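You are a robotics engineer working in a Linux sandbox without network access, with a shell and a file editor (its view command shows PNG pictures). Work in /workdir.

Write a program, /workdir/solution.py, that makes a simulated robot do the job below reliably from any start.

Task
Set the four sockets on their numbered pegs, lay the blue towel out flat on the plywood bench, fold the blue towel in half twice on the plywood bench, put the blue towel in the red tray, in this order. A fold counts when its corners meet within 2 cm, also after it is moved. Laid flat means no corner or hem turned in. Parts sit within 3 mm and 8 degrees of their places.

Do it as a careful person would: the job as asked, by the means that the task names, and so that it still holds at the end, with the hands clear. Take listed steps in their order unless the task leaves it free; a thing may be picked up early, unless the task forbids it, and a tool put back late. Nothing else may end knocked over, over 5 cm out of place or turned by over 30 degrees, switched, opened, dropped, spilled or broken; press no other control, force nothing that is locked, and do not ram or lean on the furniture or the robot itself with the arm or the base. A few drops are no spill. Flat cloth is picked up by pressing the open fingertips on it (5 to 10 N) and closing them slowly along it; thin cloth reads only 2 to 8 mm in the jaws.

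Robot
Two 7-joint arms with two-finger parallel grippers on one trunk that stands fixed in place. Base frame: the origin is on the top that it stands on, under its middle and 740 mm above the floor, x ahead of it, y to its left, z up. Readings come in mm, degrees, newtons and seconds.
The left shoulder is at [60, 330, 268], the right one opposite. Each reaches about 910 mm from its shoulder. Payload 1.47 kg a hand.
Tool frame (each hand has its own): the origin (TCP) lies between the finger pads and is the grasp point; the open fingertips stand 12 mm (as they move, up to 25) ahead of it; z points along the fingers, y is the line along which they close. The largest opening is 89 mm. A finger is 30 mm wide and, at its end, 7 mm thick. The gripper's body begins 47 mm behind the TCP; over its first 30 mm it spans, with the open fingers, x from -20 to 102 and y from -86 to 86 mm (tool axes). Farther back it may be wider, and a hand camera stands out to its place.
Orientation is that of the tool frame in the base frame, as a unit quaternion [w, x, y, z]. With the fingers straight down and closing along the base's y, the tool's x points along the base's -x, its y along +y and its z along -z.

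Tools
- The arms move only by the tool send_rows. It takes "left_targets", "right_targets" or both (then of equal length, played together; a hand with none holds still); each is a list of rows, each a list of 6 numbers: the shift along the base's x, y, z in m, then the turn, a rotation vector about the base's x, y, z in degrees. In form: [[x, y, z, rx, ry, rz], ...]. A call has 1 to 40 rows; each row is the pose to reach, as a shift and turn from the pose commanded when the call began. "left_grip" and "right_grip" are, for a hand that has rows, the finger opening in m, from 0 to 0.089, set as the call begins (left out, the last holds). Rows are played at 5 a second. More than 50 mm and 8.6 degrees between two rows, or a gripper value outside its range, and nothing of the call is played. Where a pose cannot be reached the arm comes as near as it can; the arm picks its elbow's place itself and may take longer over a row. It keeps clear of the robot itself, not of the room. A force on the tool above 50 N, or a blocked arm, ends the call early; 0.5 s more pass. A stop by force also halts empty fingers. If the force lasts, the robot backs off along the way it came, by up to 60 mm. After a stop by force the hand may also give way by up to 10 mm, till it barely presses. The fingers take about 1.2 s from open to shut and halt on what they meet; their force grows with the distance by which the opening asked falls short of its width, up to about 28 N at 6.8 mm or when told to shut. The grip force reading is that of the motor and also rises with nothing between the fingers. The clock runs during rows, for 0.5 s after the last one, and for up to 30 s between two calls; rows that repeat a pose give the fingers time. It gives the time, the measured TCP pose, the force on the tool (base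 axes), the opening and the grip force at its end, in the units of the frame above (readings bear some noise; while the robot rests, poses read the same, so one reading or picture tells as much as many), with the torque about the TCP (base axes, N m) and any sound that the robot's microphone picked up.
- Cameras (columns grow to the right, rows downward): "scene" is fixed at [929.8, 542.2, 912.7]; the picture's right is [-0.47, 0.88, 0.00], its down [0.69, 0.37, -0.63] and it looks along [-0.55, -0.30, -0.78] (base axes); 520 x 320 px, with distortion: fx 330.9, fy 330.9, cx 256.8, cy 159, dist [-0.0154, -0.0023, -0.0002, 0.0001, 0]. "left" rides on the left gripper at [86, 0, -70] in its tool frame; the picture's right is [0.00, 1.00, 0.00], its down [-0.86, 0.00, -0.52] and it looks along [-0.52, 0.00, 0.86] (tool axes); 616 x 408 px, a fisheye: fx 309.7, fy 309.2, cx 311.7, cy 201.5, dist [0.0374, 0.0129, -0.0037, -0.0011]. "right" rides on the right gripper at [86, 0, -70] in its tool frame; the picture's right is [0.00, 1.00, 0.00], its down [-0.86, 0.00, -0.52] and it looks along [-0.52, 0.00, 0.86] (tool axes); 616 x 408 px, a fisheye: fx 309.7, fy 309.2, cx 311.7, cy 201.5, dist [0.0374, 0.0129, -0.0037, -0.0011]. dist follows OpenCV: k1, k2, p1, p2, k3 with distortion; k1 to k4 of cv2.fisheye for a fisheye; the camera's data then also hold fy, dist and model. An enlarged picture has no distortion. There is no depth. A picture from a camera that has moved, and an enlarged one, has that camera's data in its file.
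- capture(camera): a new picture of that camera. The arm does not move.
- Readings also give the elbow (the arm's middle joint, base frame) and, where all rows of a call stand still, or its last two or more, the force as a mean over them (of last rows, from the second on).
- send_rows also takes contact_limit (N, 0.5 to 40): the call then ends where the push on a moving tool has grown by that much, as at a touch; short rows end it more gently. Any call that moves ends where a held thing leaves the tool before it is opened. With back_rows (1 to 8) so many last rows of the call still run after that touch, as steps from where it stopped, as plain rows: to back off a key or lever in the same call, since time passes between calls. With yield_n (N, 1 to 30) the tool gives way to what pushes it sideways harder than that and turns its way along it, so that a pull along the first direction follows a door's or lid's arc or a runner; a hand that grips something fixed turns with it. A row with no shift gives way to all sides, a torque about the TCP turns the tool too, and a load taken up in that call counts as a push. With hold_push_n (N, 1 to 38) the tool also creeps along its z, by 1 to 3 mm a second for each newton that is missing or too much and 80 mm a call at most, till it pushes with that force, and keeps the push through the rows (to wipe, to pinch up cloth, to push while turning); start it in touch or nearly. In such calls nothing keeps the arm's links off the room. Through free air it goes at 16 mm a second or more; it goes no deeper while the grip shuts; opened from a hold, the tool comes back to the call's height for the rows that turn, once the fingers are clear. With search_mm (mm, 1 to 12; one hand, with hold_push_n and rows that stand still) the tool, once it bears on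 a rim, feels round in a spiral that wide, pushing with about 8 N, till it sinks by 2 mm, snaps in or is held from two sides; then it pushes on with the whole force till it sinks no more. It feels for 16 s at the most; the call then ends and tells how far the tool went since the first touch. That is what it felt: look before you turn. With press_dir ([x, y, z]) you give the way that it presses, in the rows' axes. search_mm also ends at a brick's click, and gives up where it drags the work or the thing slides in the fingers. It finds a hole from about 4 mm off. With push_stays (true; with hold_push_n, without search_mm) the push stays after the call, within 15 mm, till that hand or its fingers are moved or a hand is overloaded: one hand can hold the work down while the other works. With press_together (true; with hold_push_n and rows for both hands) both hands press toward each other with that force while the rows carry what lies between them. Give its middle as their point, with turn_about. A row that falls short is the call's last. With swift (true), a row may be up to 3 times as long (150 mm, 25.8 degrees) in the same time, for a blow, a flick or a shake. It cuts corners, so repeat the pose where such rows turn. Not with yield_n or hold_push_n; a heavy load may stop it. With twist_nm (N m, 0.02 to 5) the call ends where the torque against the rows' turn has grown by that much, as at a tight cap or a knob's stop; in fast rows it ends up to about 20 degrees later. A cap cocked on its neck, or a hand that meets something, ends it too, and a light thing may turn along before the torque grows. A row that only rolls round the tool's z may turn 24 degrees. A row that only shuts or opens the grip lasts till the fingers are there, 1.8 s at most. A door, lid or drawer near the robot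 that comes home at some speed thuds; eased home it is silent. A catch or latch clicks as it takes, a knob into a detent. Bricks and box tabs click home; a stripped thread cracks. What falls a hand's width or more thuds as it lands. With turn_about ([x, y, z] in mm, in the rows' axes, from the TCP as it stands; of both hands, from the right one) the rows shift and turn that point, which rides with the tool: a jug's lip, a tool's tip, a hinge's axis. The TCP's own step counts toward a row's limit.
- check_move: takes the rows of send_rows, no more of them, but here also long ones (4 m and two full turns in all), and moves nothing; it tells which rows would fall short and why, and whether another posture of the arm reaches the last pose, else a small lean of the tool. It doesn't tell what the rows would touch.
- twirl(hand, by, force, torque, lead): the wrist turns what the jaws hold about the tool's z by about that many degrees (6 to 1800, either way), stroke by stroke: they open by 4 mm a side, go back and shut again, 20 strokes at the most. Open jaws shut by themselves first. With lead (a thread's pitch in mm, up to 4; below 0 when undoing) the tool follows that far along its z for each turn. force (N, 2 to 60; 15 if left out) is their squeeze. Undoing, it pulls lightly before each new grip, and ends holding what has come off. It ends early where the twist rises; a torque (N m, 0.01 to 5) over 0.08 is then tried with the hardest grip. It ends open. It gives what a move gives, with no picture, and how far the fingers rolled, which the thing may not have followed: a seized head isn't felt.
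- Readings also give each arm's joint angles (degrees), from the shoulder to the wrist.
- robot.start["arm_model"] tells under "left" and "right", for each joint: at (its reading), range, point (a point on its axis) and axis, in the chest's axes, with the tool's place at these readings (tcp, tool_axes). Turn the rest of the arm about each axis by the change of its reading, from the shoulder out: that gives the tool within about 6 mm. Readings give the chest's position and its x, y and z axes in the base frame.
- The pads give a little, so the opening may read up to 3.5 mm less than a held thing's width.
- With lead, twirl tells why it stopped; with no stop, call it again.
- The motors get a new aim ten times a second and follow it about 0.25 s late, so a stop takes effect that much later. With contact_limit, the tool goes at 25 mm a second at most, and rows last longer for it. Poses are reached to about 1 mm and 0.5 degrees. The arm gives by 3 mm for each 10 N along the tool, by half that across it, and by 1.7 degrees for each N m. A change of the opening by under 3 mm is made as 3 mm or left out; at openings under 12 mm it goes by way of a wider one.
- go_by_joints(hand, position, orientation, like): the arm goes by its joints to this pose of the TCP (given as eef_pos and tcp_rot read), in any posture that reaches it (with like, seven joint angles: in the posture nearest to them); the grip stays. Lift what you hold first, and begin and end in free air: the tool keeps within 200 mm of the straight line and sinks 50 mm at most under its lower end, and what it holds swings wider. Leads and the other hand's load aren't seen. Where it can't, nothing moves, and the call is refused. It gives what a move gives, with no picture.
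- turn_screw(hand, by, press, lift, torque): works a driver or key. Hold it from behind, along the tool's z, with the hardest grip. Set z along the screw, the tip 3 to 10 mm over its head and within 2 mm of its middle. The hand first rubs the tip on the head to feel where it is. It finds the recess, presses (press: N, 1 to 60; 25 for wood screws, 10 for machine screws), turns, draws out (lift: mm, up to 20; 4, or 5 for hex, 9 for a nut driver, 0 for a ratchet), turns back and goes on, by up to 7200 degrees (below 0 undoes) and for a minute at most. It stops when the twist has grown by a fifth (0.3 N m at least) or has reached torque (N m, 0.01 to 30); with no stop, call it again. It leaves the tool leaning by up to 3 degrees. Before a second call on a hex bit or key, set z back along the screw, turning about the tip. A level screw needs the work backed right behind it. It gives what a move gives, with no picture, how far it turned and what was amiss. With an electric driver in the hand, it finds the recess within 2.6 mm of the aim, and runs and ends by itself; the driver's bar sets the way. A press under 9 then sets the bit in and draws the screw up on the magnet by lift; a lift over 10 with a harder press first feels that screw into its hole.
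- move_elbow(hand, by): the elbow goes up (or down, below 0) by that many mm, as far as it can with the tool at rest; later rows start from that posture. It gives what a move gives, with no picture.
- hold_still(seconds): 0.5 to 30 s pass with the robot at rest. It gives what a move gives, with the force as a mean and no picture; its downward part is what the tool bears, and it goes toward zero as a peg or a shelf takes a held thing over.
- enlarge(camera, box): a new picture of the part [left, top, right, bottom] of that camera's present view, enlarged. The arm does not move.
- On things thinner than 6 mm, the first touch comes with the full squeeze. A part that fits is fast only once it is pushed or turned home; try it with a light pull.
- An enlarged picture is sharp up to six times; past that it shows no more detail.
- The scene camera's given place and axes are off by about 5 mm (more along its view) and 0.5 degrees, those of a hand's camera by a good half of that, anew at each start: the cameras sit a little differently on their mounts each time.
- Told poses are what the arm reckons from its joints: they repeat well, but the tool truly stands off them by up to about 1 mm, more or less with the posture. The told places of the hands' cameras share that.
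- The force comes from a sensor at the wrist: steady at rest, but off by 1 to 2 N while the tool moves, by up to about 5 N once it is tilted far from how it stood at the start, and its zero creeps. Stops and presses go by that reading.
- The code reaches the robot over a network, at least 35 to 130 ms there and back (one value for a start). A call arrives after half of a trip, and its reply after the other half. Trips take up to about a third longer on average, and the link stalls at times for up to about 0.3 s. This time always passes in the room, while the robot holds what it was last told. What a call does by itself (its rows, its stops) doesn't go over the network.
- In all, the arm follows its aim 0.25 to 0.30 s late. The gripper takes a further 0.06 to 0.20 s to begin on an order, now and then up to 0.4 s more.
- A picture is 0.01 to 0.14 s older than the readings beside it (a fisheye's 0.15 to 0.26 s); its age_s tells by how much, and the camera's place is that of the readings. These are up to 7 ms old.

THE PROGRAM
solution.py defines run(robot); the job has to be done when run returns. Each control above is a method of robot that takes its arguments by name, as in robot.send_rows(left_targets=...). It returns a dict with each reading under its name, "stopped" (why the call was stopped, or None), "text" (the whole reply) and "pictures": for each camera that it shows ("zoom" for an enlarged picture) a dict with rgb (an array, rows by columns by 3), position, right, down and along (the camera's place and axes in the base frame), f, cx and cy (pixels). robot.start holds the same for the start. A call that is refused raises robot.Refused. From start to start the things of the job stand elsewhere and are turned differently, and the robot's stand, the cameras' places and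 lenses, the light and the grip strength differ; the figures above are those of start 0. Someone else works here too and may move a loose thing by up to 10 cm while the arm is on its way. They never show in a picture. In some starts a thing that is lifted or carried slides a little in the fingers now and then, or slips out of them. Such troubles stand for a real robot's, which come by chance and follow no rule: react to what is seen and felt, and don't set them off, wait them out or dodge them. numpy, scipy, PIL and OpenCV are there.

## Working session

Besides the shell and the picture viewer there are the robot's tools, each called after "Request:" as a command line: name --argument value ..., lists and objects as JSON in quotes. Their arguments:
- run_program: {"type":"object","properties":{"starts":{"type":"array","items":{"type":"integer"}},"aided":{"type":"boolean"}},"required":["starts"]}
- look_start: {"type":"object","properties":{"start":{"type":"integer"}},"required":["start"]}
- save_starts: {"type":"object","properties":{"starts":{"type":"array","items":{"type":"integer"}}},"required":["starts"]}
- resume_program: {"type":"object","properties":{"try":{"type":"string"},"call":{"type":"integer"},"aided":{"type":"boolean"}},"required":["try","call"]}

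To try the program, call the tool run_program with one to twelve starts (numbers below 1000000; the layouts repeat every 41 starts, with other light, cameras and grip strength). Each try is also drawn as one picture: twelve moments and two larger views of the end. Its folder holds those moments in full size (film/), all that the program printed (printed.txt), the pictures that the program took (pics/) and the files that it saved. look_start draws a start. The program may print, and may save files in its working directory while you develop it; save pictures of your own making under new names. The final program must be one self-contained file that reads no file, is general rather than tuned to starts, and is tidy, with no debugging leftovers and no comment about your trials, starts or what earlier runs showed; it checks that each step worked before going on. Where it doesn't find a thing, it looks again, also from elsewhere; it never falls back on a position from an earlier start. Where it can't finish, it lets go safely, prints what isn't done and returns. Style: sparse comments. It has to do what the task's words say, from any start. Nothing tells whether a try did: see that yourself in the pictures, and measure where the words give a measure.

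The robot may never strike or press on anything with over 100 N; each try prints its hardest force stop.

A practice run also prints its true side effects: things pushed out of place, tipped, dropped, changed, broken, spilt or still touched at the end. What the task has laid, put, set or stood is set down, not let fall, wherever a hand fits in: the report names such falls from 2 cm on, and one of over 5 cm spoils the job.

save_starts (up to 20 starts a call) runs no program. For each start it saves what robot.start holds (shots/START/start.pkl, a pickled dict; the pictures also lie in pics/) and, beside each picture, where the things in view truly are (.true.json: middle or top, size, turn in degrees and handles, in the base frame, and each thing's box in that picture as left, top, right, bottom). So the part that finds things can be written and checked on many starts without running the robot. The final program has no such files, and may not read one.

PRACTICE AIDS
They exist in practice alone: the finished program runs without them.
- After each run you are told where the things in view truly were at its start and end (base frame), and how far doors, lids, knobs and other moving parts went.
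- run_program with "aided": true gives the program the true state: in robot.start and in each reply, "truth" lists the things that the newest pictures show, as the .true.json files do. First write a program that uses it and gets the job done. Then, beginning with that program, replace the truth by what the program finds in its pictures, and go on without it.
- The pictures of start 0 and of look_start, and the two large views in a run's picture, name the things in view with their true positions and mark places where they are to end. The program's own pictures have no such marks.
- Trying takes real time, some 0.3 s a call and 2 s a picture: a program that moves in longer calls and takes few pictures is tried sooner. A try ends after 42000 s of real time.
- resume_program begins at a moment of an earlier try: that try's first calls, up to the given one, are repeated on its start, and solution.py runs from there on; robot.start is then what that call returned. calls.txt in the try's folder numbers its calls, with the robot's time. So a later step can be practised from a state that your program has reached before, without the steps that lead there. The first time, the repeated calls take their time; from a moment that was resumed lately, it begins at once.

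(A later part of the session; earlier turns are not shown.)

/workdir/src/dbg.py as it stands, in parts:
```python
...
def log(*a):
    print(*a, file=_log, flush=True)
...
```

```bash
cd /workdir; sed -n '/STEP fold/,$p' runs/134_start208/log.txt | grep -v HALT | cut -c1-190 | head -70
```

```text
[486.4 #58] STEP fold
    {'left': 36.0}  l t 490.6 [469.4 237.4 150.1] [38.  0.  0.] F [ 0.4 -0.5  0.3] w 36.5 0.0 q [ 30  -4 -17 135  -2  49  53] ez 564.0
    {'right': 36.0}  r t 492.5 [272.1  79.8 149.4] [38.  0.  0.] F [-0.3 -0.1  0.2] w 35.7 0.0 q [ 33   5  30 126  -3  50  27] ez 555.9
    {'left': 36.0}  l t 497.0 [472.2 239.7  40.1] [38.  0.  0.] F [ 0.7 -0.3  0.4] w 36.5 0.0 q [ 28  12 -16 139   6  30  46] ez 544.9
    {'right': 36.0}  r t 499.3 [270.1  78.7  39.4] [38.  0.  0.] F [-0.2  0.1  0.2] w 35.7 0.0 q [ 36  19  26 130 -15  34  35] ez 530.1
    {'left': 36.0, 'right': 36.0} {'hold_push_n': 7, 'press_dir': [0, 0, -1]} l t 502.0 [473.5 239.2  25.9] [38.  0.  0.] F [-1.6  0.7  8.9] w 36.8 0.5 q [ 28  14 -15 139   7  27  46] ez 539
    {'left': 36.0, 'right': 36.0} {'hold_push_n': 7, 'press_dir': [0, 0, -1]} r t 502.0 [270.6  79.3  25.5] [38.  0. -0.] F [-0.9 -0.9  6.7] w 35.7 0.1 q [ 37  21  25 130 -17  32  36] ez 525
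    {'left': 6, 'right': 6} {'hold_push_n': 7, 'press_dir': [0, 0, -1]} l t 504.6 [473.9 239.3  26.4] [39.  1.  0.] F [0.4 1.  6.1] w 4.9 1.2 q [ 28  14 -15 139   7  27  46] ez 540.1
    {'left': 6, 'right': 6} {'hold_push_n': 7, 'press_dir': [0, 0, -1]} r t 504.6 [270.7  80.1  25.9] [39.  0. -0.] F [ 0.2 -0.5  6.4] w 5.2 0.1 q [ 38  21  25 130 -17  32  37] ez 525.0
    {'left': 0, 'right': 0}  l t 505.9 [473.9 239.2  26.3] [39.  1.  0.] F [0.2 0.4 4.5] w 2.3 27.2 q [ 28  14 -15 139   7  27  46] ez 539.9
    {'left': 0, 'right': 0}  r t 505.9 [270.6  79.9  25.8] [39.  0. -0.] F [ 0.4 -0.2  3.8] w 2.3 27.5 q [ 37  21  25 130 -16  32  36] ez 524.9
[505.9 #60 cpu0.5] take  -> {left: ([469.5 237.5  24.   38.5   0.    0. ], Spot), right: ([271.9  79.9  24.   38.5   0.    0. ], Spot)}
[510.4 #60 cpu0.0] tauten  -> 271.53
[510.4 #60 cpu0.1] hoist  -> None
s towel [[488, 246, 28], [484, 254, 29], [253, 74, 30], [253, 70, 31]] 0.04 258.0
   HANG T [[488, 246, 28], [484, 254, 29], [253, 74, 30], [253, 70, 31]] 0.04 258.0 01,23,03,12,02,13: [9, 4, 294, 293, 291, 295]
[522.5 #60 cpu0.6] lay  -> Over(left skew 20 edge [564.  -5.] near [595. -36.] far [ 330. -160.])
s towel [[587, -29, -30], [583, -18, -39], [331, -161, 1], [329, -163, 3]] 0.48 22.0
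   prerelease T [[587, -29, -30], [583, -18, -39], [331, -161, 1], [329, -163, 3]] 0.48 22.0 01,23,03,12,02,13: [15, 3, 293, 292, 290, 295]
    {'right': 30}  r t 524.0 [251.8  35.2  31.3] [25.  0.  0.] F [-0.1  0.2  0.1] w 29.6 0.1 q [ 35  12  26 141 -12  28  46] ez 544.1
   pairs planned [594.9 -36.5] [ 330.3 -159.9]
    {'right': 89.0}  r t 528.5 [ 526.1 -104.6  259.2] [105.  -4.  15.] F [-0.8 -0.2  0. ] w 88.7 0.1 q [ 23   7  -4 105  18  68 -93] ez 552.2
[529.5 #61 cpu0] peek
   PEEK T [[587, -28, -30], [583, -18, -39], [331, -161, 1], [329, -163, 3]] 0.5 22.0 01,23,03,12,02,13: [14, 3, 293, 292, 290, 295]
s towel [[587, -28, -30], [583, -18, -39], [331, -161, 1], [329, -163, 3]] 0.5 22.0
   find_pairs T [[587, -28, -30], [583, -18, -39], [331, -161, 1], [329, -163, 3]] 0.5 22.0 01,23,03,12,02,13: [14, 3, 293, 292, 290, 295]
   pairs found [593.8 -37.6] [ 329.9 -160. ]
   REL once near [[-2.0, 12.0], [-1.0, 22.0]] far [[1.0, -1.0], [-2.0, -2.0]]
    {'right': 88}  r t 534.1 [553.5 -82.6 179.3] [-32. -15.  36.] F [-0.7 -0.4  0.8] w 88.7 0.1 q [ 24  24 -14  99  46  74  23] ez 515.0
     {'contact_limit': 6} r t 544.8 [559.9 -19.2  47. ] [-145.  -25.   53.] F [-0.7 -0.2  0.7] w 88.7 0.0 q [ 24  49 -14  88  68  81 122] ez 419.8
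    {'right': np.int64(66)}  r t 546.1 [566.1 -28.4  42.7] [-145.  -25.   53.] F [-0.8 -0.3  0.9] w 66.1 0.0 q [ 23  51 -14  87  68  82 121] ez 413.8
    {'right': np.int64(44)}  r t 547.4 [571.7 -35.5  34.9] [-145.  -25.   53.] F [-0.8 -0.5  0.9] w 44.1 0.1 q [ 22  52 -14  85  68  82 121] ez 407.1
    {'right': np.int64(22)}  r t 548.8 [576.5 -41.3  27. ] [-145.  -25.   53.] F [-0.9 -0.1  1. ] w 22.0 0.1 q [ 21  54 -14  83  67  82 120] ez 399.1
    {'right': np.int64(0)}  r t 550.1 [580.7 -46.4  18. ] [-145.  -25.   53.] F [-1.2  0.   1.2] w 2.9 27.9 q [ 21  56 -16  82  68  84 120] ez 389.9
s towel [[595, -36, 20], [595, -32, 17], [332, -161, 1], [330, -162, 3]] 0.5 22.0
   bite T [[595, -36, 20], [595, -32, 17], [332, -161, 1], [330, -162, 3]] 0.5 22.0 01,23,03,12,02,13: [5, 3, 294, 293, 292, 296]
    {'left': 30}  l t 558.7 [253.4  34.   37.8] [-155.    0.   -0.] F [ 0.4 -0.2  0.5] w 29.6 0.0 q [ -6   2  62 153  -6  25 -94] ez 560.2
s towel [[340, -157, 32], [331, -155, 31], [333, -161, 1], [331, -162, 3]] 0.26 32.0
   preslip T [[340, -157, 32], [331, -155, 31], [333, -161, 1], [331, -162, 3]] 0.26 32.0 01,23,03,12,02,13: [9, 3, 31, 31, 32, 29]
   REL (out,n) nearUp nearLow farLow farUp [[6, -1], [-1, 5], [-2, -2], [-4, -2]] MAX 32
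    {'right': 12}  r t 561.5 [ 353.  -151.5   37.7] [ 15. -25.  53.] F [-1.  -0.5  0.8] w 12.8 0.0 q [  8  21  -6 139  60  69 -61] ez 524.0
s towel [[336, -164, 4], [333, -160, 12], [333, -161, 1], [331, -163, 3]] 0.26 14.0
   turn_over T [[336, -164, 4], [333, -160, 12], [333, -161, 1], [331, -163, 3]] 0.26 14.0 01,23,03,12,02,13: [9, 3, 5, 11, 5, 10]
   REL (out,n) nearUp nearLow farLow farUp [[2, -3], [1, 2], [0, 1], [-2, 0]] MAX 11
    {'right': 89.0}  r t 574.4 [297.1 -65.1 269.8] [30. 14.  8.] F [-0.2 -0.1  0.6] w 88.7 0.1 q [ 12 -44  33 146  23  58   0] ez 509.9
[575.4 #62] LOOK Sheet(area 25.3 box 232x149 hid 0 ([463. -98.] a88 f3) ([356. 104.] a89 f3) ([233.  37.] a87 f4) ([ 331. -160.] a86 f9)) misfit [137, 55, 3] faults [16.9 16.9 16.5 16.5]
 T [[336, -164, 4], [333, -160, 12], [333, -161, 1], [331, -163, 3]] 0.26 14.0 01,23,03,12,02,13: [9, 3, 5, 11, 5, 10]
   REL (out,n) nearUp nearLow farLow farUp [[2, -3], [1, 2], [0, 1], [-2, 0]] MAX 11
   BIAS 1.0 1
[575.4 #62 cpu0.0] well_folded  -> True
[575.4 #62] STEP stow
    {'left': 89.0}  l t 582.5 [562.6 360.2 380.6] [30. 14.  8.] F [ 0.4 -0.1  0.4] w 88.7 0.2 q [-74 -16  64 103  10  70  19] ez 555.9
TRAY Tray([620. 394.] 116 True) [([616.0, 393.0, 4.0], 26.0)]
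    {'left': 89.0}  l t 588.4 [424.7   0.7 301.3] [15. 15.  4.] F [ 0.1 -0.2  0.7] w 88.7 0.1 q [-48 -41  75 111  30  71  35] ez 497.0
[589.4 #64 cpu0.1] find_edge ([534.8 -33.9], [-0.7  0.7]) -> [534.8 -33.9]
[592.7 #64 cpu0.0] unwind (left, [200. 620. 300.  60.   0.   0.], (-64, -32, 0, 134, 0, 78, 0)) -> None
    {'right': 80.0}  r t 596.9 [345.4 -32.8 149.9] [28.  0.  0.] F [0.1 0.1 0. ] w 80.0 0.2 q [ 10  -6  36 136   5  49  15] ez 564.0
     {'hold_push_n': 4, 'press_dir': [0, 0, -1]} r t 605.6 [527.   76.8  18.4] [45. -0.  0.] F [-1.3 -0.6  3.1] w 80.3 1.4 q [ 20  48  27  89 -26  50  11] ez 430.8
    {'left': 80}  l t 619.4 [554.2 -64.7  -8.7] [-32.  26.  42.] F [0.5 0.1 0.6] w 80.0 0.1 q [-100  -82  125   59   10   73   18] ez 278.9
LOW ELBOW left [152.0, 47.0, 278.9] [-99.8 -82.  125.   59.   10.   73.   18. ]
     {'contact_limit': 6} l t 624.6 [587.9 -15.4  44.5] [-32.  26.  42.] F [ 0.1 -0.4  0.5] w 80.0 0.0 q [-99 -74 122  72   8  67  12] ez 321.1
LOW ELBOW left [147.0, 49.9, 321.1] [-98.6 -74.1 122.4  71.5   7.7  66.6  12. ]
    {'left': np.int64(66)}  l t 625.9 [583.9 -22.   42.4] [-32.  26.  42.] F [ 0.2 -0.3  0.6] w 66.1 0.1 q [-99 -75 123  70   8  68  12] ez 318.0
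LOW ELBOW left [146.9, 50.1, 318.0] [-98.6 -74.7 122.6  70.3   7.9  67.6  12.5]
    {'left': np.int64(44)}  l t 627.2 [578.7 -30.2  36.3] [-32.  26.  42.] F [ 0.1 -0.6  0.8] w 44.1 0.1 q [-99 -76 123  69   8  69  13] ez 313.0
LOW ELBOW left [146.9, 48.9, 313.0] [-98.6 -75.6 123.   68.6   8.2  68.6  13.3]
    {'left': np.int64(22)}  l t 628.5 [574.1 -37.3  29.1] [-32.  26.  42.] F [-0.1 -0.6  0.6] w 22.0 0.2 q [-99 -77 123  67   8  70  14] ez 307.1
LOW ELBOW left [148.0, 47.9, 307.1] [-98.7 -76.7 123.3  66.9   8.5  69.5  14.1]
    {'left': np.int64(0)}  l t 629.8 [570.4 -44.   21.3] [-32.  26.  42.] F [ 0.2 -0.2  1. ] w 4.1 28.3 q [-99 -78 124  65   9  70  15] ez 301.0
LOW ELBOW left [148.8, 48.0, 301.0] [-99.  -77.8 123.7  65.1   8.8  70.3  14.9]
```

```bash
cd /workdir; cat > tmp/rel.py <<'E'
import sys,re,glob,numpy as np
for d in sorted(sum((glob.glob(f'runs/{a}*') for a in sys.argv[1:]),[])):
    L=open(d+'/log.txt').read().split('\n'); first=True
    for i,l in enumerate(L):
        if 'REL (out' in l:
            tag=L[i-1].split()[0]
            if tag=='T': continue
            if first: print(d[5:]); first=False
            c=np.array(eval(re.search(r'T (\[\[.*\]\])',L[i-1])[1]))
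            print('   ',tag.ljust(10),l.split('farUp')[1].ljust(58),'z',c[:,2].tolist())
E
python3 tmp/rel.py 133 134
```

```text
133_start130
    preslip     [[19, 2], [-5, 9], [-2, -6], [-12, -5]] MAX 36            z [23, 21, 2, 1]
    turn_over   [[15, -1], [-4, 4], [0, -2], [-10, -1]] MAX 27            z [6, 12, 3, 1]
    bite        [[7, -5], [-2, 3], [1, 0], [-6, 2]] MAX 18                z [26, 18, 27, 20]
    preslip     [[-10, 1], [5, -1], [1, 2], [4, -2]] MAX 18               z [49, 44, 55, 48]
    carry       [[-6, 2], [3, -5], [-1, 8], [5, -5]] MAX 15               z [5, 5, 9, 12]
133_start131
    preslip     [[-4, 3], [14, -2], [-11, 1], [1, -3]] MAX 39             z [31, 30, 1, 2]
    turn_over   [[-4, 1], [9, -4], [-9, 4], [4, 0]] MAX 20                z [5, 4, 1, 1]
    bite        [[-4, 0], [7, -5], [-8, 5], [5, 0]] MAX 19                z [28, 19, 26, 17]
    preslip     [[6, -5], [-8, 4], [7, -4], [-4, 5]] MAX 19               z [49, 40, 50, 41]
    carry       [[5, -10], [-6, 3], [7, -4], [-6, 11]] MAX 25             z [5, 8, 11, 12]
133_start132
    preslip     [[10, 0], [4, 5], [-8, -1], [-7, -4]] MAX 34              z [1, 2, 30, 30]
    turn_over   [[5, -1], [7, 2], [-6, 1], [-5, -2]] MAX 17               z [1, 2, 4, 12]
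    preslip     [[6, -3], [1, 2], [-7, 1], [0, 0]] MAX 34                 z [3, 1, 32, 32]
    turn_over   [[2, -6], [1, -1], [-5, 3], [3, 3]] MAX 13                z [3, 1, 8, 8]
    bite        [[1, -6], [0, -2], [-3, 6], [1, 3]] MAX 12                z [21, 23, 26, 25]
    preslip     [[-3, -1], [0, -2], [3, 1], [0, 3]] MAX 6                 z [43, 46, 44, 45]
    carry       [[-3, -3], [0, -3], [1, 4], [3, 2]] MAX 10                z [12, 13, 6, 6]
133_start133
    preslip     [[14, -2], [-1, 6], [-2, -2], [-12, -2]] MAX 38           z [3, 1, 30, 30]
    turn_over   [[9, -3], [-1, 2], [1, 1], [-9, 0]] MAX 19                z [4, 1, 8, 7]
    bite        [[5, -4], [-2, 1], [4, 1], [-7, 2]] MAX 16                z [28, 19, 27, 21]
    preslip     [[-7, 3], [2, -2], [-1, 3], [7, -4]] MAX 19               z [55, 46, 49, 44]
    carry       [[-5, 5], [2, -4], [-1, 6], [4, -7]] MAX 15               z [8, 12, 5, 6]
133_start135
    preslip     [[10, -2], [3, 1], [-6, 1], [-7, -1]] MAX 34              z [31, 32, 1, 3]
    turn_over   [[6, -3], [2, 0], [-3, 3], [-4, 1]] MAX 12                z [4, 11, 1, 3]
    bite        [[4, -5], [1, -2], [-2, 5], [-3, 1]] MAX 11               z [23, 26, 22, 26]
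    preslip     [[-5, 1], [2, -1], [3, 2], [0, -2]] MAX 7                 z [44, 46, 46, 48]
    carry       [[-4, 1], [0, -3], [3, 5], [1, -3]] MAX 10                z [6, 5, 11, 7]
133_start137
    preslip     [[10, -2], [3, 3], [-4, 1], [-9, -2]] MAX 33              z [1, 3, 30, 30]
    turn_over   [[6, -4], [2, 0], [-2, 3], [-7, 0]] MAX 13                z [1, 3, 4, 9]
    bite        [[4, -4], [2, -1], [-1, 4], [-5, 1]] MAX 11               z [22, 28, 23, 25]
    preslip     [[-4, 2], [0, -1], [0, 2], [4, -3]] MAX 12                z [46, 49, 43, 44]
    carry       [[-3, 1], [-1, -2], [0, 5], [4, -4]] MAX 10               z [11, 8, 8, 5]
133_start138
    preslip     [[4, 0], [-1, 8], [0, -4], [-3, -4]] MAX 29               z [29, 26, 1, 2]
    turn_over   [[0, -2], [0, 5], [1, -1], [-1, -2]] MAX 12               z [5, 11, 1, 3]
    bite        [[-1, -1], [-1, 4], [2, -1], [0, -2]] MAX 7               z [31, 31, 26, 29]
    preslip     [[0, -2], [8, -1], [-3, 3], [-4, 0]] MAX 12               z [51, 49, 49, 51]
    carry       [[1, -4], [5, -4], [-3, 6], [-3, 1]] MAX 15               z [6, 5, 13, 13]
133_start139
    preslip     [[6, -3], [1, 6], [-6, 0], [0, -3]] MAX 32                z [8, 1, 26, 30]
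    turn_over   [[1, -5], [1, 3], [-4, 2], [2, -1]] MAX 12                z [5, 1, 10, 9]
    bite        [[0, -5], [0, 1], [-2, 4], [2, 0]] MAX 9                  z [24, 25, 27, 28]
    preslip     [[-2, -1], [3, -1], [1, 0], [-2, 2]] MAX 5                z [46, 49, 47, 48]
    carry       [[-3, -4], [1, -4], [3, 5], [-1, 3]] MAX 17               z [9, 19, 5, 6]
133_start141
    preslip     [[8, 0], [0, 5], [-1, -3], [-7, -3]] MAX 33               z [1, 3, 32, 32]
    turn_over   [[2, 0], [-1, 3], [3, -1], [-4, -1]] MAX 7                z [1, 3, 4, 5]
    bite        [[0, -1], [-1, 2], [3, 0], [-2, -1]] MAX 8                z [21, 27, 26, 27]
    preslip     [[1, 0], [5, -1], [-4, 4], [-2, -2]] MAX 10               z [45, 49, 47, 47]
    carry       [[-1, 0], [2, -3], [-2, 6], [1, -3]] MAX 13               z [13, 8, 7, 5]
134_start205
    preslip     [[7, 2], [2, 4], [-7, -3], [-2, -2]] MAX 34               z [32, 32, 3, 1]
    turn_over   [[3, 0], [2, 1], [-5, -1], [0, 0]] MAX 11                 z [9, 8, 3, 1]
    bite        [[1, -2], [0, 0], [-2, 1], [1, 1]] MAX 4                  z [29, 27, 26, 26]
    preslip     [[-3, -1], [4, -1], [-1, 1], [-1, 1]] MAX 7               z [47, 48, 48, 50]
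    carry       [[-3, -2], [3, -2], [-1, 3], [1, 1]] MAX 9                z [5, 6, 8, 11]
134_start206
    preslip     [[12, -2], [-3, 3], [1, 0], [-9, -1]] MAX 35              z [33, 31, 3, 1]
    turn_over   [[7, -4], [-2, -1], [2, 3], [-7, 2]] MAX 16               z [7, 3, 3, 1]
    bite        [[6, -6], [-2, -1], [2, 3], [-6, 4]] MAX 16               z [28, 22, 28, 21]
    preslip     [[-8, 3], [2, -3], [0, 4], [5, -4]] MAX 16                z [46, 41, 49, 43]
    carry       [[-6, 1], [3, -5], [-2, 8], [5, -4]] MAX 16               z [5, 10, 10, 11]
134_start208
    preslip     [[6, -1], [-1, 5], [-2, -2], [-4, -2]] MAX 32             z [32, 31, 1, 3]
    turn_over   [[2, -3], [1, 2], [0, 1], [-2, 0]] MAX 11                 z [4, 12, 1, 3]
    bite        [[1, -3], [-1, 0], [2, 2], [-2, 1]] MAX 8                 z [26, 28, 21, 27]
    preslip     [[-3, -1], [3, -2], [0, 4], [-1, -2]] MAX 7               z [47, 48, 46, 50]
    carry       [[-2, 0], [1, -2], [0, 6], [1, -3]] MAX 10                z [7, 5, 11, 8]
134_start209
    preslip     [[8, -1], [3, 5], [-5, -2], [-7, -2]] MAX 34              z [3, 1, 31, 32]
    turn_over   [[4, -3], [2, 1], [-2, 1], [-4, 0]] MAX 9                 z [3, 1, 8, 4]
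    bite        [[3, -3], [1, 0], [-1, 3], [-3, 1]] MAX 7                 z [27, 24, 26, 25]
    preslip     [[-4, 1], [2, 0], [-1, 1], [2, -2]] MAX 8                 z [48, 47, 45, 45]
    carry       [[-3, 0], [1, -3], [-1, 4], [2, -1]] MAX 11               z [11, 13, 5, 7]
134_start211
    preslip     [[16, 14], [4, -2], [-5, -9], [-15, -3]] MAX 38           z [7, 3, 38, 21]
    turn_over   [[16, 4], [1, -7], [-4, -2], [-13, 4]] MAX 31             z [6, 4, 14, 19]
134_start213
    preslip     [[-8, 3], [13, -5], [-15, -2], [11, 4]] MAX 36            z [31, 30, 8, 8]
    turn_over   [[-9, -2], [8, -6], [-13, -1], [14, 9]] MAX 29            z [6, 3, 2, 2]
134_start218
    preslip     [[9, 0], [3, 7], [-5, -3], [-8, -4]] MAX 40               z [35, 38, 4, 1]
    turn_over   [[3, -6], [1, 2], [-1, 2], [-4, 1]] MAX 10                z [9, 4, 3, 1]
    bite        [[3, -5], [2, 0], [-1, 4], [-3, 2]] MAX 10                z [18, 18, 17, 15]
    preslip     [[-7, 1], [0, 0], [4, 0], [3, -1]] MAX 11                 z [43, 46, 46, 46]
    carry       [[-5, -1], [-2, 1], [3, 2], [4, -2]] MAX 10               z [5, 8, 8, 11]
134_start235
    preslip     [[9, 0], [3, 6], [-5, -2], [-6, -4]] MAX 37               z [4, 3, 35, 37]
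    turn_over   [[1, -5], [1, 0], [-1, 3], [-1, 2]] MAX 9                 z [3, 1, 7, 6]
    bite        [[-1, -4], [1, -3], [2, 4], [-3, 2]] MAX 10               z [17, 14, 20, 20]
    preslip     [[-1, 0], [-3, 1], [1, 2], [2, -2]] MAX 8                 z [49, 46, 52, 54]
    carry       [[-2, -3], [-6, -3], [4, 6], [4, -1]] MAX 15              z [8, 10, 5, 6]
```

```bash
cd /workdir; tail -22 runs/135_start308/log.txt | cut -c1-220; echo; grep -n -B6 -A12 "TROUBLE" runs/135_start301/log.txt | cut -c1-230 | head -90
```

```text
[1237.4 #109 cpu0.1] level  -> 501.62
[1248.3 #109 cpu0.9] lay  -> Land([460. 160.] 90 n [ 1. -0.])
[1248.3 #109] STEP take_peak
    {'right': 30}  r t 1249.8 [460.1 -90.8  31.3] [-90.   0.   0.] F [ 0.  -0.2 -0.2] w 30.1 0.0 q [ 20  19  11 130  -7  32 126] ez 527.9
    {'right': 89.0}  r t 1254.7 [276.9  50.  260.1] [-0. 16. -0.] F [ 0.2 -0.8 -0.1] w 88.8 0.1 q [ 37 -14  28 127 -10  58  69] ez 564.0
[1255.9 #110 cpu0] peek
    {'right': 36.0}  r t 1260.0 [343.8  49.8 150.3] [110.   0.   0.] F [ 0.  -0.4  0.3] w 36.0 0.2 q [ 37   6  17 123  -2  51 -55] ez 552.8
    {'right': 36.0}  r t 1264.4 [340.8  50.6  40.2] [110.   0.   0.] F [-0.1  0.   0.3] w 36.0 0.1 q [ 41  19  12 128  -7  34 -51] ez 528.2
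   HALT stopped in row 2 (right hand): the force on the tool changed by as much as was asked; the commanded pose now lies on the row's line, as far along as t  {'contact_limit': 4} r t 1266.1 [341.   50.3  26.2] [110.  -
    {'right': 36.0} {'hold_push_n': 7, 'press_dir': [0, 0, -1]} r t 1267.3 [341.6  50.6  26.1] [110.  -0.   0.] F [-1.  -2.3  8.5] w 36.5 1.4 q [ 41  21  12 128  -8  32 -51] ez 523.1
    {'right': 6} {'hold_push_n': 7, 'press_dir': [0, 0, -1]} r t 1269.4 [342.5  52.   26.5] [110.   0.   0.] F [ 0.2 -0.5  7.3] w 6.4 0.1 q [ 41  21  12 128  -8  32 -51] ez 523.1
    {'right': 0}  r t 1270.9 [341.   51.3  26.1] [110.   0.   0.] F [0.1 0.2 3.3] w 1.3 22.2 q [ 41  21  12 128  -8  32 -51] ez 522.9
[1270.9 #111 cpu0.2] take  -> {right: ([343.8  50.1  24.  109.9  -0.    0. ], Spot)}
   HALT stopped in row 1 (right hand): the held thing left the tool; the commanded pose is now the measured one  {'contact_limit': 2.2} l t 1275.7 [466.8 430.6 334.4] [90.  0. -0.] F [-0.2  0.   0.9] w 1.9 24.7 q [-77 -2
   HALT stopped in row 1 (right hand): the held thing left the tool; the commanded pose is now the measured one  {'contact_limit': 2.2} r t 1275.7 [334.4  30.5 329.8] [110.  -0.  -0.] F [ 0.2 -0.3  0. ] w 0.0 13.9 q [ 37
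     {'contact_limit': 2.2} l t 1276.8 [469.8 440.7 334. ] [90.  0.  0.] F [-0.4  0.3  0.8] w 1.9 25.0 q [-78 -20  53 110  16  82  61] ez 554.0
     {'contact_limit': 2.2} r t 1276.8 [333.1  21.8 333.6] [110.   0.   0.] F [ 0.1 -0.2 -0.1] w 0.0 14.3 q [ 37  -7  14 107   2  80 -59] ez 565.2
[1276.8 #111] TROUBLE in gather: the towel slipped
    {'right': 30}  r t 1278.3 [333.1  22.3 334.2] [110.   0.   0.] F [ 0.2 -0.2 -0.2] w 30.1 0.0 q [ 37  -7  14 107   2  80 -59] ez 565.0
    {'left': 30}  l t 1281.4 [469.4 441.  333.9] [90.  0.  0.] F [-0.2  0.1  0.9] w 30.1 0.2 q [-78 -20  53 110  16  82  61] ez 554.0
TROUBLE end the towel is not laid out and folded
END 1292.2

114-LOW ELBOW right [356.1, -301.7, 289.0] [175.2 -85.8 -90.6  75.6 -85.9  90.2 107. ]
115-[287.6 #36 cpu0.6] lay  -> Land([440. 220.] 130 n [0.8 0.6])
116-[287.6 #36] STEP unpinch
117-   HALT right hand out of reach, approached as far as the arm can   l t 288.9 [320.7 355.2  29.1] [-2. -0.  0.] F [0.2 0.  0.4] w 2.5 28.1 q [-13 -13  10 171   5  22 -10] ez 564.8
118-   HALT right hand out of reach, approached as far as the arm can   r t 288.9 [557.1  73.7  36.4] [-36.   0.  -0.] F [ 0.3 -0.4  0.3] w 1.6 27.8 q [175 -90 -88  77 -90  92 108] ez 272.1
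119-LOW ELBOW right [356.1, -300.9, 272.1] [175.4 -89.5 -88.2  77.  -90.1  91.9 108.4]
120:[288.9 #36] TROUBLE in unpinch: a move was cut short: right hand out of reach, approached as far as the arm can
121:[288.9 #36] TROUBLE in gather: a move was cut short: right hand out of reach, approached as far as the arm can
122-    {'left': 30}  l t 290.3 [320.6 355.2  29.1] [-2. -0.  0.] F [ 0.  -0.2  0.4] w 30.4 0.1 q [-13 -13  10 171   5  22 -10] ez 564.8
123-[291.8 #36] STEP gather
124-[291.8 #36] STEP catch
125-   HALT right hand out of reach, approached as far as the arm can   r t 295.5 [558.8  72.5  71.4] [-36.  -0.   0.] F [ 0.2 -0.4  0.5] w 1.6 27.9 q [176 -82 -92  76 -82  90 108] ez 307.1
126-LOW ELBOW right [353.9, -300.9, 307.1] [175.5 -81.9 -92.1  76.2 -81.6  89.8 108.1]
127:[295.5 #36] TROUBLE in catch: a move was cut short: right hand out of reach, approached as far as the arm can
128:[295.5 #36] TROUBLE in gather: a move was cut short: right hand out of reach, approached as far as the arm can
129-[295.5 #36] STEP gather
130-[295.5 #36] STEP catch
131-   HALT right hand out of reach, approached as far as the arm can   r t 296.5 [559.3  70.3  93.3] [-36.  -0.   0.] F [-0.3 -0.2  0.5] w 1.6 27.9 q [175 -78 -93  76 -78  90 107] ez 323.9
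132-LOW ELBOW right [351.0, -301.0, 323.9] [175.4 -78.5 -93.   75.8 -78.   89.8 107.4]
133:[296.5 #36] TROUBLE in catch: a move was cut short: right hand out of reach, approached as far as the arm can
134:[296.5 #36] TROUBLE in gather: a move was cut short: right hand out of reach, approached as far as the arm can
135-   HALT right hand out of reach, approached as far as the arm can   r t 300.1 [315.4 159.8 522.7] [53. 10. 21.] F [-0.2 -0.2 -0.2] w 1.6 28.2 q [176 -20 -91  70 -26  86  24] ez 543.0
136-    {'right': 30}  r t 301.5 [315.7 159.8 522.3] [53. 10. 21.] F [-0.2 -0.1  0.4] w 29.4 0.1 q [176 -20 -91  70 -27  86  24] ez 542.8
137-   HALT right hand out of reach, approached as far as the arm can   r t 302.6 [316.2 158.8 526.5] [53. 10. 21.] F [-0.4 -0.1  0.6] w 29.4 0.0 q [176 -20 -92  69 -27  86  24] ez 542.8
138-[308.1 #36 cpu0.0] unwind (right, [ 200. -620.  300.  -60.    0.    0.], (-64, -32, 0, 134, 0, 78, 0)) -> None
139-    {'right': 89.0}  r t 312.2 [317.3 110.8 399.4] [45. 11. 11.] F [-0.4 -0.4  0.8] w 88.7 0.1 q [-39 -43  67  97  44  85 -15] ez 495.0
140-[313.3 #37] LOOK Sheet(area 14.7 box 158x147 hid 0 ([360.  74.] a106 f9) ([380. 213.] a102 f9) ([283. 231.] a103 f21) ([257. 194.] a177 f45) ([241.  94.] a105 f13)) misfit [190, 104, 56] faults [23.6 23.5 23.7 23.7]
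141-   BIAS 1.0 -8
142-[317.5 #37 cpu0.0] unwind (right, [ 200. -620.  300.  -60.    0.    0.], (-64, -32, 0, 134, 0, 78, 0)) -> None
143-    {'left': 50.0}  l t 320.9 [311.4 152.3 150. ] [-16.   0.   0.] F [0.2 0.1 0.4] w 50.5 0.1 q [  5 -30  30 155  18  53   4] ez 545.2
144-    {'left': 0}  l t 330.7 [311.6 152.8  46.4] [-16.   0.   0.] F [ 0.4 -0.1  0.8] w 4.0 7.3 q [  1 -10  37 162  14  27   9] ez 563.9
145-[330.7 #38 cpu0.8] take  -> {left: ([312.4 152.4  24.  -16.    0.   -0. ], Spot)}
146-[330.7 #38] STEP gather
--
524-   HALT stopped in row 2 (left hand): the force on the tool changed by as much as was asked; the commanded pose now lies on the row's line, as far along as th  {'contact_limit': 4} l t 1310.2 [386.5 -46.1  25.9] [-45.  -0.   0
525-    {'left': 36.0} {'hold_push_n': 3, 'press_dir': [0, 0, -1]} l t 1311.4 [386.6 -46.2  25.7] [-45.   0.   0.] F [0.  0.3 2.9] w 36.0 0.0 q [-77 -42 123 119  50  48 -29] ez 467.1
526-    {'left': 6} {'hold_push_n': 3, 'press_dir': [0, 0, -1]} l t 1317.3 [386.6 -46.1  26.1] [-45.   0.  -0.] F [0.3 0.3 3.1] w 5.3 0.5 q [-77 -42 123 119  50  47 -30] ez 467.1
527-    {'left': 0}  l t 1318.7 [386.6 -46.   26.9] [-45.   0.  -0.] F [0.4 0.2 0.2] w 1.9 27.8 q [-77 -42 123 119  50  47 -30] ez 468.0
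528-[1318.7 #106 cpu1.2] take  -> {left: ([386.4 -45.8  24.  -45.    0.   -0. ], Spot)}
529-[1318.7 #106] STEP gather
530:[1318.7 #106] TROUBLE in gather: no corner lies open
531-    {'left': 30}  l t 1320.1 [386.6 -46.   26.9] [-45.   0.  -0.] F [0.3 0.2 0.2] w 30.1 0.1 q [-77 -42 123 119  50  47 -30] ez 468.0
532:TROUBLE end the towel is not laid out and folded
533-[1326.4 #106 cpu0.0] unwind (left, [200. 620. 300.  60.   0.   0.], (-64, -32, 0, 134, 0, 78, 0)) -> None
534-END 1326.4
```

```bash
cd /workdir; cat tmp/land2.py; ls tmp/state*; sed -n '/^class Worker/,/^class Socket/p' src/sockets.py | head -70; cat src/base.py | head -90
```

```text
from off import *
for k in (0,4,10,6,13,17,21,30):
    F=layout(k); H=F.hands; H.line=lambda:(None,90,508); half=279
    for hand in HANDS:
        def onward(place): return H.awkward(other(hand), place(-110 * F.worker.side(hand), 110))
        out=[]
        for side in (-1,1):
            for c,p in cheapest(H.lay_places([(half, -15), (120, 220), (-120, 220), (-half, -15)], 50,[side],onward,7),2):
                out.append('%d: %4.1f %s a%d drag%d dip%d'%(side,c,p.end.round().astype(int).tolist(),p.angle,p.descent[0][0]-265,len(p.descent)==5))
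        print(k,F.stand,hand[0],' | '.join(out))
tmp/state_600_865_784.pkl
tmp/state_635_-657_1002.pkl
tmp/state_829_554_1025.pkl
tmp/state_929_542_912.pkl
tmp/state_931_-589_1111.pkl
tmp/state_940_718_770.pkl
tmp/state_972_-472_673.pkl
tmp/state_982_377_781.pkl
class Worker:
    def __init__(self, robot):
        self.arms = Arms(robot)
        self.eyes = Eyes(self.arms)
        self.bench = Bench()

    def side(self, hand):
        return 1 if hand == "left" else -1

    def park(self, hand):
        """Out of the way, in a plain posture."""
        arms, side = self.arms, self.side(hand)
        rest = pose((200, 620 * side), 300, 60 * side)
        if dist(arms.aim[hand], rest) > 5 and not arms.astray(hand):
            arms.withdraw(hand, 110)
            arms.attempt({hand: arms.way(hand, rest, TRAVEL)})
        if dist(arms.aim[hand], rest) > 5 or arms.astray(hand):
            arms.unwind(hand, rest, [-64, -32, 0, 134, 0, 78, 0])
        if dist(arms.aim[hand], rest) > 5:
            arms.unwind(hand, pose(arms.shoulder[hand][:2] + [330, 0], 320, 0), [0, -10, 0, 120, 0, 60, 0])
            arms.attempt({hand: arms.way(hand, rest, TRAVEL)})

    def survey(self, views):
        arms, shots = self.arms, {h: [] for h in HANDS}
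        for x, y, z, yaw in views:
            ways = {}
            for hand in HANDS:
                xy = (x, y * self.side(hand))
                goal = pose(xy, z, yaw * self.side(hand), 12 * arms.outward(hand, xy))
                ways[hand] = [arms.here(hand, z=max(arms.aim[hand][2], 230)), goal]
            arms.attempt(ways, grips={h: OPEN for h in HANDS})
            for hand in HANDS:
                shots[hand].append(self.eyes.take(hand))
        for hand in HANDS:
            if hand not in self.eyes.error:
                self.eyes.learn(hand, shots[hand])
        return [self.eyes.develop(hand, shot) for hand in HANDS for shot in shots[hand]]


class SocketSetter:
import contextlib
import copy
import functools
import itertools
import math

import cv2
import numpy as np
from scipy import ndimage, optimize, spatial
from scipy.spatial.transform import Rotation

HANDS = ("left", "right")
OPEN = 89.0
UPPER_ARM, FOREARM = 298.0, 351.0
UP = np.array([0.0, 0.0, 1.0])


class Trouble(Exception):
    pass


def other(hand):
    return "right" if hand == "left" else "left"


def wrap(angle, period=360.0):
    return (angle + period / 2) % period - period / 2


def unit(v):
    v = np.asarray(v, float)
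    return v / max(np.linalg.norm(v), 1e-9)


def heading(v):
    return math.degrees(math.atan2(v[1], v[0]))


def toward(angle):
    return np.array([math.cos(math.radians(angle)), math.sin(math.radians(angle))])


def at(xy, z):
    return np.array([xy[0], xy[1], z], float)


def dist(a, b):
    return float(np.linalg.norm(np.asarray(a, float) - np.asarray(b, float)))


def across(v):
    return np.array([-v[1], v[0]])


def cheapest(options, most=None):
    """Those whose cost, which comes first in each, is finite, in its order."""
    return sorted((option for option in options if option[0] < math.inf), key=lambda option: option[0])[:most]


def pose(xy, z, yaw, lean=(0.0, 0.0)):
    """Position, heading of the camera side, and the level direction (degrees long) in which the fingers swing."""
    return np.array([xy[0], xy[1], z, yaw, lean[0], lean[1]], float)


def swing(lean):
    return Rotation.from_rotvec([lean[1], -lean[0], 0.0], degrees=True)


def tool_rot(p):
    return swing(p[4:]) * Rotation.from_euler("ZX", [p[3], 180.0], degrees=True)


def pose_of(pos, rot, near_yaw):
    fingers = rot.apply(UP)
    lean = unit(fingers[:2]) * math.degrees(math.acos(np.clip(-fingers[2], -1, 1)))
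    yaw = heading((swing(lean).inv() * rot).apply([1, 0, 0]))
    return pose(pos, pos[2], near_yaw + wrap(yaw - near_yaw), lean)


def pitched(xy, z, yaw, pitch):
    return pose(xy, z, yaw, pitch * toward(yaw))


def raised(p, by):
    return p + [0, 0, by, 0, 0, 0]


class Picture:
    def __init__(self, data):
        self.data = data
```

```bash
cd /workdir; sed -n 78,115p runs/135_start301/log.txt | sed 's/HALT stopped.*as far along as/HALT/' | cut -c1-200; echo; grep -n -B8 -A3 "TROUBLE" runs/135_start300/log.txt | sed 's/HALT stopped.*as far along as/HALT/' | cut -c1-200 | head -70
```

```text
    {'left': 89.0}  l t 185.6 [379.9 156.6 297.6] [ 33. -50. -33.] F [ 0.2 -0.1  0.6] w 88.7 0.1 q [ -8  11  13 104  34 113  39] ez 545.9
[186.7 #31 cpu0.3] find_tail  -> Tail([246.  70. 325.] d0.0)
    {'left': 89.0}  l t 189.1 [293.7 106.9 297.8] [ 45. -76. -76.] F [ 0.  -0.1  0.6] w 88.7 0.1 q [-11  18  14 130  60 124  32] ez 531.2
    {'left': 0}  l t 192.8 [255.2  68.3 342.8] [ 45. -76. -76.] F [0.2 0.  0.5] w 1.9 28.0 q [ -8   6  17 138  70 124  37] ez 553.9
[198.9 #31 cpu0.0] level  -> 335.84
    {'right': 30}  r t 200.3 [ 300.1 -114.2  339.8] [-90.   0.   0.] F [-0.4 -0.1  0.2] w 30.1 0.0 q [ 78 -34 -26 126 -14  86 148] ez 535.9
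[201.8 #31] STEP catch
LOW ELBOW right [-124.0, -560.9, 303.8] [ 44.7 -90.7 -41.9 125.5 -57.6 127.7  61.5]
    {'right': 89.0}  r t 216.5 [ 268.4 -137.6  301.2] [-101.   11.   59.] F [-0.5  0.   1.4] w 88.7 0.0 q [ 50 -88 -41 176   0  44 130] ez 315.0
LOW ELBOW right [-102.0, -574.9, 315.0] [ 49.8 -88.5 -41.3 175.9   0.1  44.3 130.5]
    {'right': 89.0}  r t 220.1 [ 416.8 -157.8  319.7] [-71. -20.  57.] F [-0.5 -0.1  1. ] w 88.7 0.0 q [ 94 -67 -72 128  -3  67 103] ez 398.0
    {'right': 89.0}  r t 222.8 [493.  -98.3 323.7] [-41. -45.  39.] F [ 0.2 -0.1  0.4] w 88.7 0.0 q [141 -67 -89  78  -7 100  90] ez 384.2
[223.9 #34 cpu0.2] find_tail  -> Tail([372.   6. 352.] d0.4)
    {'right': 89.0}  r t 227.1 [406.2 -43.5 324.5] [-50. -69.  83.] F [-0.3  0.2  1. ] w 88.7 0.1 q [125 -93 -90 117  16  69  84] ez 254.1
LOW ELBOW right [271.1, -540.1, 254.1] [125.  -92.7 -90.3 116.9  16.3  68.9  84. ]
LOW ELBOW right [282.1, -528.9, 267.0] [128.  -91.1 -84.7 123.   19.8  58.9  85.1]
    {'right': 0}  r t 230.8 [370.7  -1.2 369.6] [-50. -69.  83.] F [-0.4  0.2  0.9] w 1.6 27.5 q [128 -91 -85 123  20  59  85] ez 268.1
LOW ELBOW right [280.9, -528.9, 268.1] [128.  -91.  -84.7 123.1  19.9  58.9  85. ]
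[236.9 #34 cpu0.0] level  -> 495.81
[248.6 #34 cpu0.7] lay  -> Land([320. 180.] 90 n [-1.  0.])
[248.6 #34] STEP take_peak
    {'left': 30}  l t 250.1 [320.5 427.8  31.8] [90.  0.  0.] F [-0.2  0.1  0.4] w 30.1 0.0 q [-69 -16  57 166  32  26  48] ez 558.1
    {'left': 89.0}  l t 254.9 [376.9 289.7 260.9] [ 0. 16.  0.] F [0.2 0.  0.2] w 88.7 0.0 q [-26 -52  28 152  27  61 -15] ez 484.9
[256.0 #35 cpu0] peek
    {'left': 36.0}  l t 258.9 [413.  300.8 150.6] [-56.   0.   0.] F [ 0.1 -0.1  0.5] w 35.6 0.0 q [-23 -18  27 147  11  50 -60] ez 561.1
    {'left': 36.0}  l t 263.2 [411.5 300.5  40.5] [-56.   0.   0.] F [0.1 0.1 0.6] w 35.6 0.1 q [-24   1  29 153   0  26 -51] ez 560.0
   HALT th  {'contact_limit': 4} l t 264.8 [412.3 300.9  27.3] [-56.   0.  -0.] F [ 0.4 -0.3  1.6] w 35.6 0.6 q [-24   4  28 153  -4  23 -49] ez 557.0
    {'left': 36.0} {'hold_push_n': 7, 'press_dir': [0, 0, -1]} l t 266.0 [413.5 301.3  26.6] [-56.   1.  -0.] F [-0.5  0.7  6. ] w 36.0 0.8 q [-24   4  28 153  -5  23 -48] ez 556.9
    {'left': 6} {'hold_push_n': 7, 'press_dir': [0, 0, -1]} l t 268.6 [413.3 299.9  27.1] [-56.   0.  -0.] F [-1.2 -0.3  7.8] w 3.7 4.3 q [-24   4  28 153  -4  23 -48] ez 556.9
    {'left': 0}  l t 270.3 [412.7 300.7  27.4] [-56.   0.  -0.] F [ 0.  -0.9  3.6] w 2.5 27.5 q [-24   4  28 153  -5  24 -48] ez 556.9
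[270.3 #36 cpu0.2] take  -> {left: ([413.  300.9  24.  -56.1   0.   -0. ], Spot)}
   HALT t  {'contact_limit': 2.2} l t 275.8 [414.7 308.8 331.7] [-56.  -0.  -0.] F [-0.3 -2.2  0.1] w 2.5 28.2 q [-22 -25  20 123   8  82 -61] ez 554.0
   HALT t  {'contact_limit': 2.2} r t 275.8 [318.2 -77.4 333.5] [-90.  -0.   0.] F [0.4 1.5 0.2] w 1.6 28.1 q [ 85 -28 -32 122 -14  83 148] ez 547.9
[275.8 #36 cpu0.0] tauten  -> 397.94
[275.8 #36 cpu0.0] hoist  -> None
LOW ELBOW left [-218.0, 224.0, 258.0] [ -16.5 -101.2   25.5  136.2   39.9  139.1    8.5]
LOW ELBOW right [356.1, -301.7, 289.0] [175.2 -85.8 -90.6  75.6 -85.9  90.2 107. ]
[287.6 #36 cpu0.6] lay  -> Land([440. 220.] 130 n [0.8 0.6])

117-    {'left': 36.0} {'hold_push_n': 7, 'press_dir': [0, 0, -1]} l t 328.2 [384.7 112.6  26.2] [-93.   0.  -0.] F [-0.5  0.2  8.2] w 36.0 0.8 q [-22  16  52 145 -27  28 -40] ez 541.9
118-    {'left': 6} {'hold_push_n': 7, 'press_dir': [0, 0, -1]} l t 330.3 [385.6 112.3  26.7] [-93.   0.  -0.] F [-0.5  0.6  8. ] w 5.3 0.7 q [-22  16  52 145 -27  28 -40] ez 541.9
119-    {'left': 0}  l t 331.8 [384.1 112.3  26.4] [-93.   0.  -0.] F [-0.2 -0.7  2.6] w 2.3 28.0 q [-22  16  52 145 -27  28 -40] ez 541.9
120-[331.8 #40 cpu0.2] take  -> {left: ([385.4 113.9  24.  -93.5  -0.   -0. ], Spot)}
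121-   impossible {'left': '[403.5 132.5 334.  -93.3   0.    0. ]', 'right': '[ 115.2 -199.9  334.  -110.     0.     0. ]'} row 2: joint 3, 7 at its end (1 is at the shoulder); short by 58.0 mm 
122-   impossible {'left': '[415.7 196.6 334.  -93.3   0.    0. ]', 'right': '[ 127.4 -135.8  334.  -110.     0.     0. ]'} row 2: joint 3, 7 at its end (1 is at the shoulder); short by 94.0 mm 
123-   impossible {'left': '[427.9 260.7 334.  -93.3   0.    0. ]', 'right': '[ 139.6  -71.7  334.  -110.     0.     0. ]'} row 1: joint 3, 7 at its end (1 is at the shoulder); short by 12.0 mm 
124-   impossible {'left': '[444.2 346.2 334.  -93.3   0.    0. ]', 'right': '[ 155.8   13.8  334.  -110.     0.     0. ]'} row 1: joint 3, 7 at its end (1 is at the shoulder); short by 33.0 mm 
125:[331.8 #40] TROUBLE in gather: the towel cannot be lifted there
126-    {'left': 30}  l t 333.9 [384.1 113.2  26.4] [-93.   0.  -0.] F [-0.6  0.4  3.5] w 30.0 0.1 q [-22  15  52 145 -27  28 -40] ez 541.9
127-[335.4 #40] STEP gather
128-[335.4 #40] STEP catch
129-   HALT right hand out of reach, approached as far as the arm can   r t 341.6 [ 138.6 -178.2  168.2] [-110.   -4.   -8.] F [ 0.  -0.3 -0.3] w 1.7 28.1 q [-113   56  175  167   -3   78  176] ez 474
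130:[341.6 #40] TROUBLE in catch: a move was cut short: right hand out of reach, approached as far as the arm can
131:[341.6 #40] TROUBLE in gather: a move was cut short: right hand out of reach, approached as far as the arm can
132-[341.6 #40] STEP gather
133-[341.6 #40] STEP catch
134-    {'left': 89.0}  l t 355.4 [278.3 159.2 299.5] [ 97.   7. -60.] F [ 0.   0.3 -0.3] w 88.8 0.0 q [-69 -75  30 162  76 134  57] ez 387.0
--
169-   impossible {'left': '[355.7 291.2  31.  100.    0.    0. ]', 'right': '[ 444.3 -211.2   31.   -80.     0.     0. ]'} row 4: joint 3, 7 at its end (1 is at the shoulder); short by 13.0 mm 
170-   impossible {'left': '[355.7 251.2  31.  100.    0.    0. ]', 'right': '[ 444.3 -251.2   31.   -80.     0.     0. ]'} row 4: joint 3, 7 at its end (1 is at the shoulder); short by 20.0 mm 
171-   impossible {'left': '[444.3 311.2  31.   80.    0.    0. ]', 'right': '[ 355.7 -191.2   31.  -100.     0.     0. ]'} row 4: the arm would meet the robot's body; short by 27.0 mm and 1.0 d
172-   impossible {'left': '[444.3 351.2  31.   80.    0.    0. ]', 'right': '[ 355.7 -151.2   31.  -100.     0.     0. ]'} row 4: the arm would meet the robot's body; short by 23.0 mm and 1.0 d
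173-   impossible {'left': '[464.3 391.2  31.   80.    0.    0. ]', 'right': '[ 375.7 -111.2   31.  -100.     0.     0. ]'} row 3: the arm would meet the robot's body; short by 7.0 mm and 0.0 de
174-   impossible {'left': '[375.7 251.2  31.  100.    0.    0. ]', 'right': '[ 464.3 -251.2   31.   -80.     0.     0. ]'} row 4: joint 3, 7 at its end (1 is at the shoulder); short by 44.0 mm 
175-   HALT right hand out of reach, approached as far as the arm can   l t 455.0 [305.7 300.9  30.3] [70.  0. -0.] F [0.1 1.  6.6] w 2.0 28.5 q [-138   20  134  172  -34   26   99] ez 555.1
176-   HALT right hand out of reach, approached as far as the arm can   r t 455.0 [ 141.  -177.2   46.7] [-110.   -5.   -9.] F [ 0.7  0.  -0.2] w 1.7 28.1 q [ 37 -36  35 177  28  49 153] ez 529.0
177:[455.0 #47] TROUBLE in gather: a move was cut short: right hand out of reach, approached as far as the arm can
178-    {'right': 30}  r t 456.5 [ 141.1 -177.2   46.7] [-110.   -5.   -9.] F [ 0.5 -0.3 -0.3] w 29.7 0.2 q [ 37 -36  35 177  28  49 153] ez 529.0
179-    {'left': 30}  l t 460.8 [305.5 301.   31. ] [70.  0. -0.] F [-0.3  0.8 -0.4] w 30.0 0.1 q [-138   21  134  172  -35   26   99] ez 555.0
180-[474.9 #47 cpu0.0] unwind (left, [200. 620. 300.  60.   0.   0.], (-64, -32, 0, 134, 0, 78, 0)) -> None
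```

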